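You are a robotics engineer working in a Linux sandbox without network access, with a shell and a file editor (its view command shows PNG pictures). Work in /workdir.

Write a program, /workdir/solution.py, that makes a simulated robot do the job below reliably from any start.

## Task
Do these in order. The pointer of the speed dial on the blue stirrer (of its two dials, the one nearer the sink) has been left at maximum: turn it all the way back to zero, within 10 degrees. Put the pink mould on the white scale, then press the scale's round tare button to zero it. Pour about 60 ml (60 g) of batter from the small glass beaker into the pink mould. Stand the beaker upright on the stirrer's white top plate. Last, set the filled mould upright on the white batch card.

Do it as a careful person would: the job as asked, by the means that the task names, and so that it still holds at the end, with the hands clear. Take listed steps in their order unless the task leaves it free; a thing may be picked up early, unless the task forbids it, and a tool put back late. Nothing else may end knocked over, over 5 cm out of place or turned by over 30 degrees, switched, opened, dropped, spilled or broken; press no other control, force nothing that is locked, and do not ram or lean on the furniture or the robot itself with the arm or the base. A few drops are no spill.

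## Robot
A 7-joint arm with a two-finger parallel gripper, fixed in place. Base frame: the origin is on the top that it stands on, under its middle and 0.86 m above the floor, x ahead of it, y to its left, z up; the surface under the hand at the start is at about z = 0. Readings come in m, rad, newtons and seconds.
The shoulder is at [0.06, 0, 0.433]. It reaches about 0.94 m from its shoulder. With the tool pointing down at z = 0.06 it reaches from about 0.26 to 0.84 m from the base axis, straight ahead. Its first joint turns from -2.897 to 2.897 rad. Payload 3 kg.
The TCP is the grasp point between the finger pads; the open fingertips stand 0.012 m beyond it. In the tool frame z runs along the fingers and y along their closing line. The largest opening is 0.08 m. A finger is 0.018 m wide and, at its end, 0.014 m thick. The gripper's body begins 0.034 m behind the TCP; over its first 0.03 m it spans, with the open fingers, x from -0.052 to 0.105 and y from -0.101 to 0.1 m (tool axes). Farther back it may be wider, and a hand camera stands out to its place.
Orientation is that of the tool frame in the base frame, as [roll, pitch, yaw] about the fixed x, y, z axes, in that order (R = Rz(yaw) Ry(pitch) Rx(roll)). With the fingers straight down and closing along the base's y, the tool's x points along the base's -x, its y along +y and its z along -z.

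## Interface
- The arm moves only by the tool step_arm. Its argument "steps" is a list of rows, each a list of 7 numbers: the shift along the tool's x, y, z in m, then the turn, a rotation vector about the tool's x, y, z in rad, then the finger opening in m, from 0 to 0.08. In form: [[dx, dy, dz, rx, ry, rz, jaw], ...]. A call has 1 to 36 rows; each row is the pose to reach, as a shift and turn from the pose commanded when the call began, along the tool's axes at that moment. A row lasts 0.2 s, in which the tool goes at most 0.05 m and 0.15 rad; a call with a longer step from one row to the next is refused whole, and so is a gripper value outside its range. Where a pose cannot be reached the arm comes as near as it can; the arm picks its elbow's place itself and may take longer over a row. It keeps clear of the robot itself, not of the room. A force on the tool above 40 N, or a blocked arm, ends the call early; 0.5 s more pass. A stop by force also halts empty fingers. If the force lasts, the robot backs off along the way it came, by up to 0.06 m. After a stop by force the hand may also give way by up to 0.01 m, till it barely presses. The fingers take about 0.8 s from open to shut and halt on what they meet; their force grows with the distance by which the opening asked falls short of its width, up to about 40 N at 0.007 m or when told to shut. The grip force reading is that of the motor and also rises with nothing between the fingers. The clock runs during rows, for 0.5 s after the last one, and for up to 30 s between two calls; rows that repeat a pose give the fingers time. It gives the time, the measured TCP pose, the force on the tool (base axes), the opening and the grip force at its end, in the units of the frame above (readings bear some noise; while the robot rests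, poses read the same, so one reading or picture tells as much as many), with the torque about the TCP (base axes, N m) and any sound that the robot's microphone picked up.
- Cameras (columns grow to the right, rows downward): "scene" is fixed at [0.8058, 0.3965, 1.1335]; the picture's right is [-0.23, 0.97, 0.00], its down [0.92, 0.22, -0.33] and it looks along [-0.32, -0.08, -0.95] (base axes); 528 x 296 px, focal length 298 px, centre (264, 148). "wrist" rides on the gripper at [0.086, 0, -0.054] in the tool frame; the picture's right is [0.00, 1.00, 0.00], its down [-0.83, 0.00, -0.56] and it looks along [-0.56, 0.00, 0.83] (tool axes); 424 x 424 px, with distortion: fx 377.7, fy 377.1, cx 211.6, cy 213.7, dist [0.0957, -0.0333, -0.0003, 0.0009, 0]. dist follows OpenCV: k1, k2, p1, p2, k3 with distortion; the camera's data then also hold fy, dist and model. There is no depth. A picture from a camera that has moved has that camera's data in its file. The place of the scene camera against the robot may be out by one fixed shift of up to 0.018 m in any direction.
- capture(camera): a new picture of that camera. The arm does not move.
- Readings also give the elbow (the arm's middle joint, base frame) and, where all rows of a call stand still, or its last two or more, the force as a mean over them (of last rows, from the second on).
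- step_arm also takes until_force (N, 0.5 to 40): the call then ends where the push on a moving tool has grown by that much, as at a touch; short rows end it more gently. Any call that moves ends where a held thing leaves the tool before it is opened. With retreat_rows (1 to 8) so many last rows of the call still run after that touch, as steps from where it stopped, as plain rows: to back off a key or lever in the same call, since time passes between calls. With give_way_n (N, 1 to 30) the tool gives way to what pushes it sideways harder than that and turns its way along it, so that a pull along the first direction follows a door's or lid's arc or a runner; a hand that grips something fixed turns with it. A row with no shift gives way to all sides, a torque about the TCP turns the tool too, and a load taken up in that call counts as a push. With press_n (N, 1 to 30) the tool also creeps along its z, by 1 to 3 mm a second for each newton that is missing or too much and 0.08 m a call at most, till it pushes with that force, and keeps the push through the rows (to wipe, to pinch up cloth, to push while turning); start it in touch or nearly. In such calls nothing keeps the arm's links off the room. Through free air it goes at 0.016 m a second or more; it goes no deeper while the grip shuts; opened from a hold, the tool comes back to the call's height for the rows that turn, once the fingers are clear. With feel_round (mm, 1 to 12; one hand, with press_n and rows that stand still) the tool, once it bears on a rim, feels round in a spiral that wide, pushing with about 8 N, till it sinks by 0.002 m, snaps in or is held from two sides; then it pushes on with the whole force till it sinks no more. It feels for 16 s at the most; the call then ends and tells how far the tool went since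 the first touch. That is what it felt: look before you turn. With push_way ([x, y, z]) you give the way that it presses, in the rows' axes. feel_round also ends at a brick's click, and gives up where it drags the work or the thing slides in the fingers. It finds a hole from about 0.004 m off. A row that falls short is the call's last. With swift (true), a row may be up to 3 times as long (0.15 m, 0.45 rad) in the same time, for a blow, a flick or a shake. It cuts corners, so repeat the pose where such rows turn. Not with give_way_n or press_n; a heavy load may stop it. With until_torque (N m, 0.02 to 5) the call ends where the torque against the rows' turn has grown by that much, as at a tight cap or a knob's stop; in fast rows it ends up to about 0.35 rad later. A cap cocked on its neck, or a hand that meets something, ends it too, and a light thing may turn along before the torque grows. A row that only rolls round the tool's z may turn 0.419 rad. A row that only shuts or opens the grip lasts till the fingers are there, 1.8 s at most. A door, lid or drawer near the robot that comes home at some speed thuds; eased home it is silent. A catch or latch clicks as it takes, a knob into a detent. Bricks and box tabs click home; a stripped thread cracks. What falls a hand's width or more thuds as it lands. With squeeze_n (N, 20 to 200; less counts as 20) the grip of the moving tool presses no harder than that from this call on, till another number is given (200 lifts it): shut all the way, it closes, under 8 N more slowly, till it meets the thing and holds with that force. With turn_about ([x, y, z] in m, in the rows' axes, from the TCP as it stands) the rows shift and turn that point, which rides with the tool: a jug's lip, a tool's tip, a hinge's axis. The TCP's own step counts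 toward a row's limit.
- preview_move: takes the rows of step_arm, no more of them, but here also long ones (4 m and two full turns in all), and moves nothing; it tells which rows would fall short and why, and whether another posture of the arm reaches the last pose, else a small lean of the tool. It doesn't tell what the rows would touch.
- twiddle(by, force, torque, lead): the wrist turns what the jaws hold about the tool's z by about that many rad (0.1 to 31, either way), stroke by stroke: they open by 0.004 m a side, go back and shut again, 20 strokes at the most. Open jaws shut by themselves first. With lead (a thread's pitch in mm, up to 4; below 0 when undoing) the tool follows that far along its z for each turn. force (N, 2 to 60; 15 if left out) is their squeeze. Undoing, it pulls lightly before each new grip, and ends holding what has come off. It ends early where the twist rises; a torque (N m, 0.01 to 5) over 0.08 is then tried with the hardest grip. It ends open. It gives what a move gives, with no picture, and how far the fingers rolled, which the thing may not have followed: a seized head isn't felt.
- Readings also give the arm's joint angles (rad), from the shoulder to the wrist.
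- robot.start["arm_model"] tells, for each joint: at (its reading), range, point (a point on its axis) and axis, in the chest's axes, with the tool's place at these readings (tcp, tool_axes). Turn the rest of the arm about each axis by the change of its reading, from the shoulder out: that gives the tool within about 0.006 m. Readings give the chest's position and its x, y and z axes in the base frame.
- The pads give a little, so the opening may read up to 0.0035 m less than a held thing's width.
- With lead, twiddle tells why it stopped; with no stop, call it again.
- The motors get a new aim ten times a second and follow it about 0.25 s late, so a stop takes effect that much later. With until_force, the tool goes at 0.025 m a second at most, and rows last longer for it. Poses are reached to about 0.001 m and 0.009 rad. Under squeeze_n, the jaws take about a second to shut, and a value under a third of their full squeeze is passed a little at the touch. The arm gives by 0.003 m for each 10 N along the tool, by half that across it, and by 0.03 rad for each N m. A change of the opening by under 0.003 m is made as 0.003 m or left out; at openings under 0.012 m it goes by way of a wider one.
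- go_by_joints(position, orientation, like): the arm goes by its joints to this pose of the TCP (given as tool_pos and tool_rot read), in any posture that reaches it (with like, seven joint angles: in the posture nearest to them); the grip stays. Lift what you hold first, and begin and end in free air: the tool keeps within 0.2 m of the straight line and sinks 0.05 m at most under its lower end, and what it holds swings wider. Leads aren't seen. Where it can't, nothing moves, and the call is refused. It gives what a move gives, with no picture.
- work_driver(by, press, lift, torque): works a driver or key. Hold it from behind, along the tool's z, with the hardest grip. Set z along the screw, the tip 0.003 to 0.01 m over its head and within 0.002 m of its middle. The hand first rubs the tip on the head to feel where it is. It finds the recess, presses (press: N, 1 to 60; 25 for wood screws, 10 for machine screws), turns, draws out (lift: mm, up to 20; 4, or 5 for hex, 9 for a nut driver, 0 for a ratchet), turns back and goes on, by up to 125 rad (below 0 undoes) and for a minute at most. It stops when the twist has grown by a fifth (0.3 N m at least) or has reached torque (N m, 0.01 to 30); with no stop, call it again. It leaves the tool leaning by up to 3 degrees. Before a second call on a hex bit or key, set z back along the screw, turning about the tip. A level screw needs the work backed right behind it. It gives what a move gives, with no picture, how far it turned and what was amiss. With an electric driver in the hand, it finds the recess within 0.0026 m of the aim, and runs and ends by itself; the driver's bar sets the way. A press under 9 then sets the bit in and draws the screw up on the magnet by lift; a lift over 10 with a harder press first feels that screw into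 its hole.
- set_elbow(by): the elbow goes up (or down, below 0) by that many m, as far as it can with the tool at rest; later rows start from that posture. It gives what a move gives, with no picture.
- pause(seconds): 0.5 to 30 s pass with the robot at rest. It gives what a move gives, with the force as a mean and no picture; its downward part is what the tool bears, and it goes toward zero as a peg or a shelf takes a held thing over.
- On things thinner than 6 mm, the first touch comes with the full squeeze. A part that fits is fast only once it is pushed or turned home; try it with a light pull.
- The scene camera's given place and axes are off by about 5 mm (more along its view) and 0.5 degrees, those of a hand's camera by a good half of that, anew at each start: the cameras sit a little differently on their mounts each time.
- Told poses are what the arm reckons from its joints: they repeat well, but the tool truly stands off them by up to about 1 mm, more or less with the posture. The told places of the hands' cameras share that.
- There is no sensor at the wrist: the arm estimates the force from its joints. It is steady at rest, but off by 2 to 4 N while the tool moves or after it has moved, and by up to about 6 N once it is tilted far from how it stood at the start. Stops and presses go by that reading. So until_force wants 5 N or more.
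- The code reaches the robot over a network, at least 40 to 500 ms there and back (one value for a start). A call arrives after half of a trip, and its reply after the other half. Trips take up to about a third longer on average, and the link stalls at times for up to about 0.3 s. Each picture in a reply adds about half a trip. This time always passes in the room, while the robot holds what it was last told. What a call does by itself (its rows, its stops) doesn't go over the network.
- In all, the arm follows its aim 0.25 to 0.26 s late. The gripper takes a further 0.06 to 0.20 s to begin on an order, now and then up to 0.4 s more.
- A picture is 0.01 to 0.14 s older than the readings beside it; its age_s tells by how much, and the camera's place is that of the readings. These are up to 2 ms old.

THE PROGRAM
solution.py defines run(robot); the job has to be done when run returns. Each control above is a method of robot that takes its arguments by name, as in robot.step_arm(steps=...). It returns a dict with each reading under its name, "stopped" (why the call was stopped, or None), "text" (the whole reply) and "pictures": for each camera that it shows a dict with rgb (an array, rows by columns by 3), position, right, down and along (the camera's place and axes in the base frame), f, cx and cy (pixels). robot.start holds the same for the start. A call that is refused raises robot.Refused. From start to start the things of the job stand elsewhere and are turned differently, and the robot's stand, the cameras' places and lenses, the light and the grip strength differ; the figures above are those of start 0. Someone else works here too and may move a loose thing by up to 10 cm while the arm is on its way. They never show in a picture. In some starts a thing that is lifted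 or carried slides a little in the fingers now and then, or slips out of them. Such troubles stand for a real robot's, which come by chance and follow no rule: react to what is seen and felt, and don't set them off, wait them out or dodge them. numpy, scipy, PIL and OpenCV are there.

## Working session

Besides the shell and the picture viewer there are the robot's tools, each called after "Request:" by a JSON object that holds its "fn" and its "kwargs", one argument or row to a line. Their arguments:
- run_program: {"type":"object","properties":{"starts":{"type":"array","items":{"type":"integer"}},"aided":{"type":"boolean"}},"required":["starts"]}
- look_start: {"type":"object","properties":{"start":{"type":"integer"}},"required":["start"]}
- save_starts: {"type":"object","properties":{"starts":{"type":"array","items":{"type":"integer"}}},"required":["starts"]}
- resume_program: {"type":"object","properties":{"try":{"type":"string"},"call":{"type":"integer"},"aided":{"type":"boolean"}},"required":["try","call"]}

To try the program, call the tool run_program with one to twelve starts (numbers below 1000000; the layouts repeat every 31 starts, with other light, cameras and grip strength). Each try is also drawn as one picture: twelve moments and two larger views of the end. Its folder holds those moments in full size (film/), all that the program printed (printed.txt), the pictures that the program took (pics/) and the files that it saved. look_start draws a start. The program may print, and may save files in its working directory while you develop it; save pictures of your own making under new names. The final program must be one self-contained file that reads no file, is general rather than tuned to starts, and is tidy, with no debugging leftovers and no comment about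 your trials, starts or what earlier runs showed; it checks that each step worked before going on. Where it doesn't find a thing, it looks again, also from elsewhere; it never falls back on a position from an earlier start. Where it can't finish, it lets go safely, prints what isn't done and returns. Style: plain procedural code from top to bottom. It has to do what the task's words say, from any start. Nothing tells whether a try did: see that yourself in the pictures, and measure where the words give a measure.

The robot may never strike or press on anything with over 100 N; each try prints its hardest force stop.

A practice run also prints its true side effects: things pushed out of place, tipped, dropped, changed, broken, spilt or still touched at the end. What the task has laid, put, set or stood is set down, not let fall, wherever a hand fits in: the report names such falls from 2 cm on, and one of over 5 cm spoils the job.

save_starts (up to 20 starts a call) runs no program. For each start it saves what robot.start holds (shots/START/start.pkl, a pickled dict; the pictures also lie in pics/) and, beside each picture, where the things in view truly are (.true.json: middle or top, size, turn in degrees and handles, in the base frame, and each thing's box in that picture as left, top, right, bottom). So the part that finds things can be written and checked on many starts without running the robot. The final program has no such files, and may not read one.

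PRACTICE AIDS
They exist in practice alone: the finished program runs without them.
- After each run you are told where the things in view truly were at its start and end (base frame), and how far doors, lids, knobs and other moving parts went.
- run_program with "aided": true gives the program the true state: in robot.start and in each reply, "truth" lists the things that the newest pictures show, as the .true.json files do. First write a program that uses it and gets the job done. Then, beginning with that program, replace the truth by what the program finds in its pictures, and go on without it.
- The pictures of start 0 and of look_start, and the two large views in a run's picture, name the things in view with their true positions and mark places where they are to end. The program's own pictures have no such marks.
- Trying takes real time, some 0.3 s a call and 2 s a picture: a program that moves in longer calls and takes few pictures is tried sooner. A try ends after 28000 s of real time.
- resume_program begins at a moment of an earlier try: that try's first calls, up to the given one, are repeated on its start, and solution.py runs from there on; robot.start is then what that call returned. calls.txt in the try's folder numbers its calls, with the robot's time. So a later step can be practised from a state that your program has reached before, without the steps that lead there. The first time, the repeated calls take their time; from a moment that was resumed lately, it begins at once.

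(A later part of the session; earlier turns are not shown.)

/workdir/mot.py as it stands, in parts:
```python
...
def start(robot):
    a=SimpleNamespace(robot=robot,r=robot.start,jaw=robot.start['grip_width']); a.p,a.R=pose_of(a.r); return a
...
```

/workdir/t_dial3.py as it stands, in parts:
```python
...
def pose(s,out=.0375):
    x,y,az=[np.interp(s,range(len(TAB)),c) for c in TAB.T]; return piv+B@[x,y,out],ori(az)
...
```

```bash
cd /workdir; mkdir -p src; cat > src/a_motion.py <<'E'
"""Zero the stirrer's speed dial, weigh 60 g of batter into the pink mould, and put beaker and mould in their places.

Lengths are in metres and angles in radians. A pose is a pair of a place and a matrix whose columns are its axes.
"""
from types import SimpleNamespace

import cv2
import numpy as np
from scipy import ndimage
from scipy.optimize import least_squares
from scipy.spatial import cKDTree
from scipy.spatial.transform import Rotation

X, Y, Z = np.eye(3)
OPEN = 0.08
ATTEMPTS = 5
CARRY_HEIGHT = 0.28
SEARCH_HEIGHT = 0.58
CAMERA_PLACE = np.array([0.086, 0.0, -0.054])

# Lines of sight of the wrist camera, as angles from the fingers' direction.
PICTURE_MIDDLE, PAST_LOAD, PAST_FINGERTIPS = np.radians([34.2, 14.0, 51.0])


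class Trouble(Exception):
    """The job cannot be finished."""


class Setback(Exception):
    """An attempt at a step failed, and the step can be tried again."""


# ---------------------------------------------------------------- geometry

def turn(axis, angle):
    return Rotation.from_rotvec(np.asarray(angle, float)[..., None] * axis).as_matrix()


def rotvec(matrix):
    return Rotation.from_matrix(matrix).as_rotvec()


def wrap(angle, period=2 * np.pi):
    return (angle + period / 2) % period - period / 2


def downward(heading, lean=0.0):
    """Axes of a hand that points down with its camera toward the heading; a lean swings the fingers that way too."""
    return turn(Z, heading) @ turn(X, np.pi) @ turn(Y, lean)


def heading_of(axes):
    return np.arctan2(axes[..., 1, 0] + axes[..., 0, 1], axes[..., 0, 0] - axes[..., 1, 1])


def spot_on(thing, offset):
    return thing.place + turn(Z, thing.heading) @ offset


# ---------------------------------------------------------------- the arm

def connect(robot):
    """The arm's model and state; place, axes and jaw are what was last commanded."""
    model, chest = robot.start["arm_model"], np.array(robot.start["chest position"])
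    axes = np.array(model["axis"])
    arm = SimpleNamespace(
        robot=robot, reply=robot.start, jaw=OPEN, load=None, camera_shift=np.zeros(3),
        zero=np.array(model["at"]), limits=np.array(model["range"]), pivots=chest + model["point"],
        joint_axes=axes / np.linalg.norm(axes, axis=1, keepdims=True), shoulder=chest + model["point"][1],
        tcp=chest + model["tcp"], tool_axes=np.array(model["tool_axes"]).T)
    arm.place, arm.axes = measured_pose(arm)
    return arm


def measured_pose(arm):
    return np.array(arm.reply["tool_pos"]), Rotation.from_euler("xyz", arm.reply["tool_rot"]).as_matrix()


def bearing(arm, place):
    offset = place - arm.shoulder
    return np.arctan2(offset[..., 1], offset[..., 0])


def forward(arm, joints):
    """Tool places, tool axes, joint places and joint axes for rows of joint angles."""
    spin, shift = np.tile(np.eye(3), (len(joints), 1, 1)), np.zeros((len(joints), 3))
    pivots, axes = [], []
    for pivot, axis, angle in zip(arm.pivots, arm.joint_axes, (joints - arm.zero).T):
        pivots.append(spin @ pivot + shift)
        axes.append(spin @ axis)
        spin = spin @ turn(axis, angle)
        shift = pivots[-1] - spin @ pivot
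    return spin @ arm.tcp + shift, spin @ arm.tool_axes, np.stack(pivots, 1), np.stack(axes, 1)


def postures(arm, poses, swing=0.0):
    """Elbow-up joint angles for the poses, and how far each is from a joint limit (negative if out of reach)."""
    places, axes = (np.array(part) for part in zip(*poses))
    joints = np.tile([0.0, 0.3, swing, 1.9, 0.0, 0.94, 0.0], (len(places), 1))
    joints[:, 0] = bearing(arm, places) - swing
    joints[:, 6] = bearing(arm, places) - heading_of(axes) + np.pi
    for _ in range(40):
        at, at_axes, pivots, joint_axes = forward(arm, joints)
        miss = np.c_[places - at, 0.3 * rotvec(axes @ at_axes.transpose(0, 2, 1))]
        rates = np.concatenate([np.cross(joint_axes, at[:, None] - pivots), 0.3 * joint_axes], 2)
        rates[:, 2] = 0
        step = (rates @ np.linalg.solve(rates.transpose(0, 2, 1) @ rates + 2e-4 * np.eye(6), miss[..., None]))[..., 0]
        joints += step * 0.4 / np.maximum(np.abs(step).max(1, keepdims=True), 0.4)
        joints[:, 3] = np.maximum(joints[:, 3], arm.limits[3, 0])
    middle = arm.limits[6].mean()
    joints[:, 6] = middle + wrap(joints[:, 6] - middle)
    margin = np.minimum(joints - arm.limits[:, 0], arm.limits[:, 1] - joints).min(1)
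    return joints, np.where(np.linalg.norm(miss, axis=1) < 0.001, margin, -1.0)


def strain(margin):
    """The cost of a posture near or past the joint limits."""
    return 8 * np.maximum(0, 0.25 - margin) + 50 * np.maximum(0, 0.04 - margin)


def within_reach(arm, place, axes, farthest=1.0):
    """The place, moved toward or away from the base until the wrist is at a distance that the elbow allows."""
    wrist = place - 0.21 * axes[:, 2] - arm.shoulder
    least, most = (0.088 + np.sqrt(max(0.0, span ** 2 - wrist[2] ** 2)) for span in (0.228, farthest))
    radius = np.hypot(*wrist[:2])
    return place + wrist * [1, 1, 0] * (np.clip(radius, least, most) / radius - 1)


def raised(arm, place, axes, height):
    return place if place[2] >= height else within_reach(arm, np.r_[place[:2], height], axes, 0.67)


def follow(arm, waypoints, stride=0.048, **options):
    """Move through the poses, by at most one stride a row. Returns whether the last pose was reached."""
    poses = []
    for (place, axes), (next_place, next_axes) in zip([(arm.place, arm.axes)] + waypoints, waypoints):
        twist = rotvec(axes.T @ next_axes)
        count = int(max(np.linalg.norm(next_place - place) / stride, np.linalg.norm(twist) / 0.148)) + 1
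        poses += [(place + (next_place - place) * share, axes @ turn(twist, share))
                  for share in np.arange(1, count + 1) / count]
    while poses:
        rows = []
        for place, axes in poses[:36]:
            twist = rotvec(arm.axes.T @ axes)
            if np.linalg.norm(twist) > 2.8:
                break
            rows.append([*(arm.axes.T @ (place - arm.place)).tolist(), *twist.tolist(), arm.jaw])
        arm.reply = arm.robot.step_arm(steps=rows, **options)
        (arm.place, arm.axes), poses = poses[len(rows) - 1], poses[len(rows):]
        place, axes = measured_pose(arm)
        short = np.linalg.norm(place - arm.place) > 0.008 or np.linalg.norm(rotvec(axes.T @ arm.axes)) > 0.05
        if short or arm.reply["stopped"]:
            arm.place, arm.axes = place, axes
            return False
    return True


def glide(arm, place, axes=None, pace=1.0, **options):
    """Move smoothly in a straight line, turning the way round that the last joint allows."""
    axes = arm.axes if axes is None else axes
    spin = heading_of(axes) - heading_of(arm.axes)
    wrist = arm.reply["joint angles"][6] + wrap(bearing(arm, place) - bearing(arm, arm.place)) - spin
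    spin += 2 * np.pi * np.round((wrist - arm.limits[6].mean()) / (2 * np.pi))
    rest = rotvec((turn(Z, spin) @ arm.axes).T @ axes)
    span = max(np.linalg.norm(place - arm.place) / 0.04, (abs(spin) + np.linalg.norm(rest)) / 0.14, 0.5)
    count = int(np.ceil(1.5 * span / pace))
    poses = []
    for share in np.arange(1, count + 1) / count:
        share = share * share * (3 - 2 * share)
        between = turn(Z, spin * share) @ arm.axes @ turn(rest, share)
        poses.append((within_reach(arm, arm.place + (place - arm.place) * share, between), between))
    return follow(arm, poses, **options)


def set_jaw(arm, opening):
    if opening != arm.jaw:
        arm.jaw = opening
        follow(arm, [(arm.place, arm.axes)] * 2)


def travel(arm, place, axes, swing=0.0):
    """Take the empty hand up, over everything on the bench, and down to the pose."""
    height = max(CARRY_HEIGHT, arm.place[2], place[2])
    if arm.place[2] < height - 0.02:
        glide(arm, raised(arm, arm.place, arm.axes, height))
    above = raised(arm, place, axes, height)
    joints, _ = postures(arm, [(above, axes)], swing)
    try:
        arm.reply = arm.robot.go_by_joints(position=above.tolist(), like=joints[0].tolist(),
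                                           orientation=Rotation.from_matrix(axes).as_euler("xyz").tolist())
        arm.place, arm.axes = measured_pose(arm) if arm.reply["stopped"] else (above, axes)
    except arm.robot.Refused:
        glide(arm, above, axes)
    if np.linalg.norm(arm.place - place) > 0.001:
        glide(arm, place, axes)


def feel_down(arm, place, beyond, force):
    """Lower the hand until it bears on something at about the place. Returns how far above the place it ended."""
    for _ in range(4):
        before = arm.place[2]
        if follow(arm, [(place - beyond * Z, arm.axes)], stride=0.002, until_force=force):
            break
        if arm.place[2] < place[2] + 0.002 or before - arm.place[2] < 0.003:
            break
    return arm.place[2] - place[2]


E
cat > src/b_vision.py <<'E'
# ---------------------------------------------------------------- pictures

def look(arm, camera="wrist"):
    data = arm.robot.capture(camera=camera)["pictures"][camera]
    axes = Rotation.from_matrix(np.column_stack([data["right"], data["down"], data["along"]])).as_matrix()
    return SimpleNamespace(
        rgb=np.asarray(data["rgb"], np.float32), axes=axes,
        eye=data["position"] + (arm.axes @ arm.camera_shift if camera == "wrist" else np.zeros(3)),
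        focal=np.array([data["f"], data.get("fy", data["f"])]), centre=np.array([data["cx"], data["cy"]]),
        lens=np.array(data.get("dist", np.zeros(5)), float))


def project(picture, points):
    seen = (points - picture.eye) @ picture.axes
    x, y = np.moveaxis(np.clip(seen[..., :2] / np.maximum(seen[..., 2:], 1e-6), -1.3, 1.3), -1, 0)
    k1, k2, p1, p2, k3 = picture.lens
    r2 = x * x + y * y
    gain = 1 + r2 * (k1 + r2 * (k2 + r2 * k3)) + 2 * (p1 * y + p2 * x)
    return np.stack([x * gain + p2 * r2, y * gain + p1 * r2], -1) * picture.focal + picture.centre


def sample(picture, image, points):
    """The image's values where a table of points is seen; NaN outside the picture."""
    pixels = project(picture, points).astype(np.float32)
    return cv2.remap(image, pixels, None, cv2.INTER_LINEAR, borderValue=(np.nan,) * 3)


def grid(centre, half, cell, heading=0.0):
    nx, ny = np.round(np.broadcast_to(half, 2) / cell).astype(int)
    y, x = np.mgrid[ny:-ny - 1:-1, -nx:nx + 1] * cell
    return centre + np.stack([x, y, 0 * x], -1) @ turn(Z, heading).T


def camera_pose(target, height, heading, lean, sight=PICTURE_MIDDLE):
    """The hand's pose that has the target on the given line of sight, with the camera that high above it."""
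    axes = downward(heading, lean)
    ray = axes @ turn(Y, -sight) @ Z
    return target + ray * height / ray[2] - axes @ CAMERA_PLACE, axes


def view_pose(arm, target, height, sight=PICTURE_MIDDLE, leans=np.radians([24, 12, 0])):
    """The most upright view of the target that the arm takes with ease."""
    options = np.array([(heading, lean) for heading in np.radians(range(0, 360, 15)) for lean in leans])
    poses = [camera_pose(target, height, heading, lean, sight) for heading, lean in options]
    joints, margin = postures(arm, poses)
    cost = strain(margin) - 2 * options[:, 1] + 0.1 * np.abs(joints - arm.reply["joint angles"]).sum(1)
    return poses[np.argmin(cost)]


def calibrate_camera(arm, scale):
    """Find where the wrist camera truly sits, from the dark fingertips seen against the white scale."""
    set_jaw(arm, 0.03)
    travel(arm, *view_pose(arm, spot_on(scale, [0, 0.01, SCALE.top]), 0.3, PAST_FINGERTIPS))
    picture, (place, axes) = look(arm), measured_pose(arm)
    half = arm.reply["grip_width"] / 2
    marks = place + np.array([[0, 0.001 - half, 0.008], [0, half - 0.001, 0.008], [0.009, half, 0.007]]) @ axes.T
    left, top = 120, 280
    red = picture.rgb[top:410, left:-left, 0]
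    dark = cv2.morphologyEx(np.uint8(red < 0.6 * np.percentile(red, 80)), cv2.MORPH_OPEN, np.ones((5, 5)))
    gap = np.flatnonzero(dark.sum(0) < 4)
    tips = dark[:, np.r_[gap[0] - 20:gap[0] - 8, gap[-1] + 8:gap[-1] + 20]].argmax(0)
    seen = np.array([left + gap[0] - 0.5, left + gap[-1] + 0.5, top + np.median(tips) - 0.5])
    shift = least_squares(lambda shift: project(picture, marks - axes @ shift)[[0, 1, 2], [0, 0, 1]] - seen, np.zeros(3)).x
    if np.linalg.norm(shift) < 0.015:
        arm.camera_shift = shift
    set_jaw(arm, OPEN)


# ---------------------------------------------------------------- what things look like
# A tone rates each pixel from 0 to 1; density is the number of pixels to a metre at the thing.

def ramp(values, low, high):
    return np.clip((values - low) / (high - low), 0, 1)


def darker_than_around(channel, width):
    around = cv2.morphologyEx(channel, cv2.MORPH_CLOSE, np.ones((max(int(width) | 1, 3),) * 2))
    return 1 - (channel + 1) / (around + 1)


def white(rgb, density):
    pale = ramp(rgb.min(2) / (rgb.max(2) + 1), 0.58, 0.92)
    return pale * ramp(rgb.min(2) / np.percentile(rgb[..., 1], 90), 0.4, 0.75)


def blue(rgb, density):
    return ramp((rgb[..., 2] + 10) / (rgb[..., 0] + 10), 1.1, 1.7)


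def white_on_blue(rgb, density):
    return (1 + white(rgb, density) - blue(rgb, density)) / 2


def pink(rgb, density):
    return ramp(np.log((rgb[..., 0] + 10) * (rgb[..., 2] + 10) / (rgb[..., 1] + 10) ** 2), -0.05, 0.55)


def amber(rgb, density):
    return ramp(np.log((rgb[..., 1] + 10) / (rgb[..., 2] + 10)), 0.6, 1.3)


def dark_line(rgb, density):
    return ramp(darker_than_around(rgb[..., 1], 0.009 * density), 0.03, 0.1 + density / 4000)


def dim_patch(rgb, density):
    return ramp(darker_than_around(rgb[..., 0], 0.04 * density), 0.04, 0.2)


def shape_of(name, size, corner, top, foot, tone, band=1.0, sure=0.8):
    """A rounded rectangle whose tone reaches from foot to top, in a band of that width inside its outline."""
    return SimpleNamespace(name=name, size=np.array(size), corner=corner, top=top, foot=foot, tone=tone, band=band, sure=sure)


PLATE = shape_of("stirrer's plate", (0.176, 0.176), 0.003, 0.1, 0.092, white_on_blue)
STIRRER = shape_of("stirrer", (0.2, 0.265), 0.003, 0.086, 0.01, blue)
SCALE = shape_of("scale", (0.17, 0.22), 0.02, 0.018, 0.018, white, sure=0.65)
DISPLAY = shape_of("scale's display", (0.06, 0.024), 0.001, 0.018, 0.018, dim_patch)
CARD = shape_of("batch card", (0.127, 0.076), 0.001, 0.0, 0.0, white)
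MOULD = shape_of("pink mould", (0.098, 0.068), 0.012, 0.036, 0.002, pink, band=0.012)
BEAKER = shape_of("beaker", (0.072, 0.072), 0.036, 0.095, 0.095, dark_line, band=0.004)
OIL = shape_of("oil in the jug", (0.092, 0.092), 0.046, 0.04, 0.04, amber, sure=0.5)

# Places on the scale and on the stirrer, from the middle of the scale and of the plate; their fronts face -y.
DISPLAY_MIDDLE = np.array([0.0, -0.086, 0.0])
TARE_BUTTON = np.array([0.055, -0.086, 0.021])
WEIGHING_SPOT = np.array([-0.015, 0.004, SCALE.top])
STIRRER_MIDDLE = np.array([0.0, -0.02, 0.0])
DIAL_PIVOT = np.array([0.045, -0.146, 0.048])
DIAL_AXES = turn(X, np.radians(81.5))


# ---------------------------------------------------------------- finding things

def outside_by(shape, points):
    over = np.abs(points[..., :2]) - shape.size / 2 + shape.corner
    return np.linalg.norm(np.maximum(over, 0), axis=-1) + np.minimum(over.max(-1), 0) - shape.corner


def outline(shape):
    """Points around the shape, 3 degrees apart, and their outward normals."""
    angles = np.radians(np.arange(1.5, 360, 3))
    rays = np.c_[np.cos(angles), np.sin(angles), 0 * angles] * np.r_[shape.size / shape.size.max(), 0]
    points = rays * shape.size.max()
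    for _ in range(30):
        points -= rays * outside_by(shape, points)[:, None]
    normals = np.sign(points) * np.maximum(np.abs(points) - np.r_[shape.size / 2 - shape.corner, 0], 0)
    return points, normals / np.linalg.norm(normals, axis=1, keepdims=True)


def toned(picture, shape, place):
    return shape.tone(picture.rgb, picture.focal[0] / np.linalg.norm(place - picture.eye)).astype(np.float32)


def fit_outline(picture, shape, place, heading, reach=0.012):
    """Fit the shape to the edges near a guess. The quality is the share of its outline that lies on an edge."""
    tone, (points, normals) = toned(picture, shape, place), outline(shape)
    pixel = np.linalg.norm(place - picture.eye) / picture.focal[0]
    tolerance = max(0.0008, 0.7 * pixel)
    for reach in (max(reach, 3 * pixel), 3 * tolerance + 0.002, 3 * tolerance):
        arms, outward = points @ turn(Z, heading).T, normals @ turn(Z, heading).T
        side_seen = np.sum((picture.eye - place - arms) * outward, axis=1) > 0
        spots = place + arms + np.outer(np.where(side_seen, shape.foot, shape.top), Z)
        steps = np.linspace(-reach, reach, 49)
        profiles = sample(picture, tone, spots[:, None] + outward[:, None] * steps[:, None])
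        blur = tolerance / (steps[1] - steps[0])
        fall = -2.5 * blur * ndimage.gaussian_filter1d(np.nan_to_num(profiles), blur, order=1, mode="nearest")
        offsets, sharp = steps[fall.argmax(1)], (fall.max(1) > 0.1) & np.isfinite(profiles).all(1)
        rates = np.c_[outward[:, :2], np.cross(arms, outward)[:, 2], np.ones(len(points))]
        change = np.zeros(4)
        for spread in np.geomspace(reach, tolerance, 8):
            weighted = rates.T * sharp / (1 + ((offsets - rates @ change) / spread) ** 2) ** 2
            change = np.linalg.solve(weighted @ rates + np.diag([0.1, 0.1, 1e-4, 10]), weighted @ offsets)
        place, heading = place + np.r_[change[:2], 0], heading + change[2]
    misfit = offsets - rates @ change
    quality = np.mean(sharp & (np.abs(misfit) < 1.5 * tolerance)) * (abs(change[3]) < 0.002 + pixel)
    return SimpleNamespace(shape=shape, place=place, heading=heading, quality=quality, picture=picture)


def sightings(picture, shape, centre, half, count=3):
    """The likeliest places of the shape in a patch at the height of the centre, the best first."""
    cell = min(0.004, shape.band / 2, shape.size.min() / 12)
    ground = grid(centre, half, cell)
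    view = np.nan_to_num(sample(picture, toned(picture, shape, centre), ground + Z * (shape.top + shape.foot) / 2))
    headings = [0.0] if shape.corner == shape.size.max() / 2 else np.radians(range(0, 180, 6))
    scores = []
    for heading in headings:
        gap = outside_by(shape, grid(np.zeros(3), np.hypot(*shape.size) / 2 + 0.015, cell) @ turn(Z, heading))
        inside = (gap < 0) & (gap > -shape.band)
        around = (gap < 0.014) & (gap > 0)
        kernel = inside / inside.sum() - around / around.sum()
        scores.append(cv2.filter2D(view, -1, kernel, borderType=cv2.BORDER_CONSTANT))
    best, found = np.max(scores, 0), []
    for _ in range(count):
        peak = np.unravel_index(best.argmax(), best.shape)
        thing = fit_outline(picture, shape, ground[peak], headings[np.argmax([score[peak] for score in scores])])
        thing.match = best[peak]
        found.append(thing)
        best[np.linalg.norm(ground - ground[peak], axis=2) < shape.size.min() / 2] = -1
    return sorted(found, key=lambda thing: -thing.quality * thing.match)


def spot(picture, shape, near, half):
    """The thing if the picture clearly shows it near that place, else None."""
    thing = sightings(picture, shape, near, half)[0]
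    return thing if thing.quality > shape.sure and thing.match > 0.25 else None


def guesses(arm, shape, lookouts):
    """Places where the shape may be: by the scene camera, then by both cameras with the arm at each lookout."""
    bench, extent = 0.4 * X, (0.55, 0.9)
    yield from sightings(look(arm, "scene"), shape, bench, extent)[:2]
    for direction in lookouts:
        target = arm.shoulder * [1, 1, 0] + turn(Z, direction) @ X * 0.55
        travel(arm, *view_pose(arm, target, SEARCH_HEIGHT + 0.1))
        seen = sightings(look(arm), shape, target, 0.45) + sightings(look(arm, "scene"), shape, bench, extent)
        yield from sorted(seen, key=lambda thing: -thing.quality * thing.match)[:1]


def confirm(arm, shape, place):
    travel(arm, *view_pose(arm, place * [1, 1, 0], SEARCH_HEIGHT))
    return spot(look(arm), shape, place, 0.22)


def search(arm, shape, lookouts=np.radians([0, -45, -90, 45, 90])):
    """The thing on the bench as the wrist camera sees it from high above, or None."""
    for guess in guesses(arm, shape, lookouts):
        thing = confirm(arm, shape, guess.place) if guess.match > 0.15 else None
        if thing:
            return thing
    return None


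def locate(arm, shape, last_seen=None):
    thing = last_seen and confirm(arm, shape, last_seen.place) or search(arm, shape)
    if not thing:
        raise Trouble(f"the {shape.name} is nowhere to be seen")
    return thing


def look_closer(arm, thing):
    travel(arm, *view_pose(arm, thing.place + Z * thing.shape.top, 0.33))
    closer = spot(look(arm), thing.shape, thing.place, 0.16)
    if not closer:
        raise Setback(f"the {thing.shape.name} is no longer where it was")
    return closer


def faced(thing, part, offset, step):
    """The thing with its heading set, out of its symmetric ones, by the side that the part is seen on."""
    fits = []
    for heading in thing.heading + np.arange(0, 2 * np.pi - 0.1, step):
        fit = fit_outline(thing.picture, part, thing.place + turn(Z, heading) @ offset, heading, 0.006)
        fits.append((fit.quality, heading))
    thing.heading = max(fits)[1]
    return thing


def raised_points(pictures, centre):
    """Points on things that stand up from the bench, by stereo from pictures taken at one height."""
    cell = 0.0015
    ground = grid(centre * [1, 1, 0], 0.24, cell)
    views = []
    for picture in pictures:
        image = np.log(cv2.GaussianBlur(picture.rgb, (0, 0), 0.8) + 20)
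        image -= cv2.GaussianBlur(image, (0, 0), 3)
        image[305:, :100] = image[305:, -100:] = 0
        views.append(np.nan_to_num(sample(picture, image, ground)))

    def local(image):
        return cv2.GaussianBlur(image.sum(2), (0, 0), 2.5)

    eye, heights, matches = pictures[0].eye, np.arange(-0.02, 0.2, 0.004), []
    for height in heights:
        match = 1
        for picture, view in zip(pictures[1:], views[1:]):
            shift = (picture.eye - eye) * height / (eye[2] - height) / cell
            moved = cv2.warpAffine(view, np.array([[1, 0, shift[0]], [0, 1, -shift[1]]]), view.shape[1::-1])
            match = np.minimum(match, 2 * local(views[0] * moved) / (local(views[0] ** 2 + moved ** 2) + 4e-4))
        matches.append(match)
    matches = np.array(matches)
    height, best = heights[matches.argmax(0)], matches.max(0)
    sure = (best > 0.7) & (height > 0.01) & (best > matches[heights < 0.006].max(0) + 0.15)
    sure &= (views[0] ** 2).sum(2) > 0.5 * local(views[0] ** 2)
    points = eye + (ground[sure] - eye) * (1 - height[sure] / eye[2])[:, None]
    return points[cKDTree(points).query(points, 8)[0][:, -1] < 0.007]


def rim(thing, radius, height):
    return thing.place + turn(Z, np.radians(range(0, 360, 5))) @ [radius, 0, height]


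def survey(arm, thing, jug):
    """Note the tops of what stands around a thing that has just been located, as thing.around."""
    pictures, place = [thing.picture], arm.place
    outward = turn(Z, bearing(arm, place))
    step = -0.05 if np.hypot(*(place - arm.shoulder)[:2]) > 0.5 else 0.05
    for direction in (X, Y):
        glide(arm, place + step * outward @ direction)
        pictures.append(look(arm))
    tops = [raised_points(pictures, thing.place)]
    beaker = spot(thing.picture, BEAKER, thing.place * [1, 1, 0], 0.26)
    if beaker:
        tops.append(rim(beaker, 0.038, BEAKER.top))
    if jug:
        tops.append(rim(jug, 0.068, 0.147))
    tops = np.vstack(tops)
    own = outside_by(thing.shape, (tops - thing.place) @ turn(Z, thing.heading)) < 0.012
    thing.around = tops[~own | (tops[:, 2] > thing.place[2] + thing.shape.top + 0.07)]
    return thing


E
```

```text
(no output)
```

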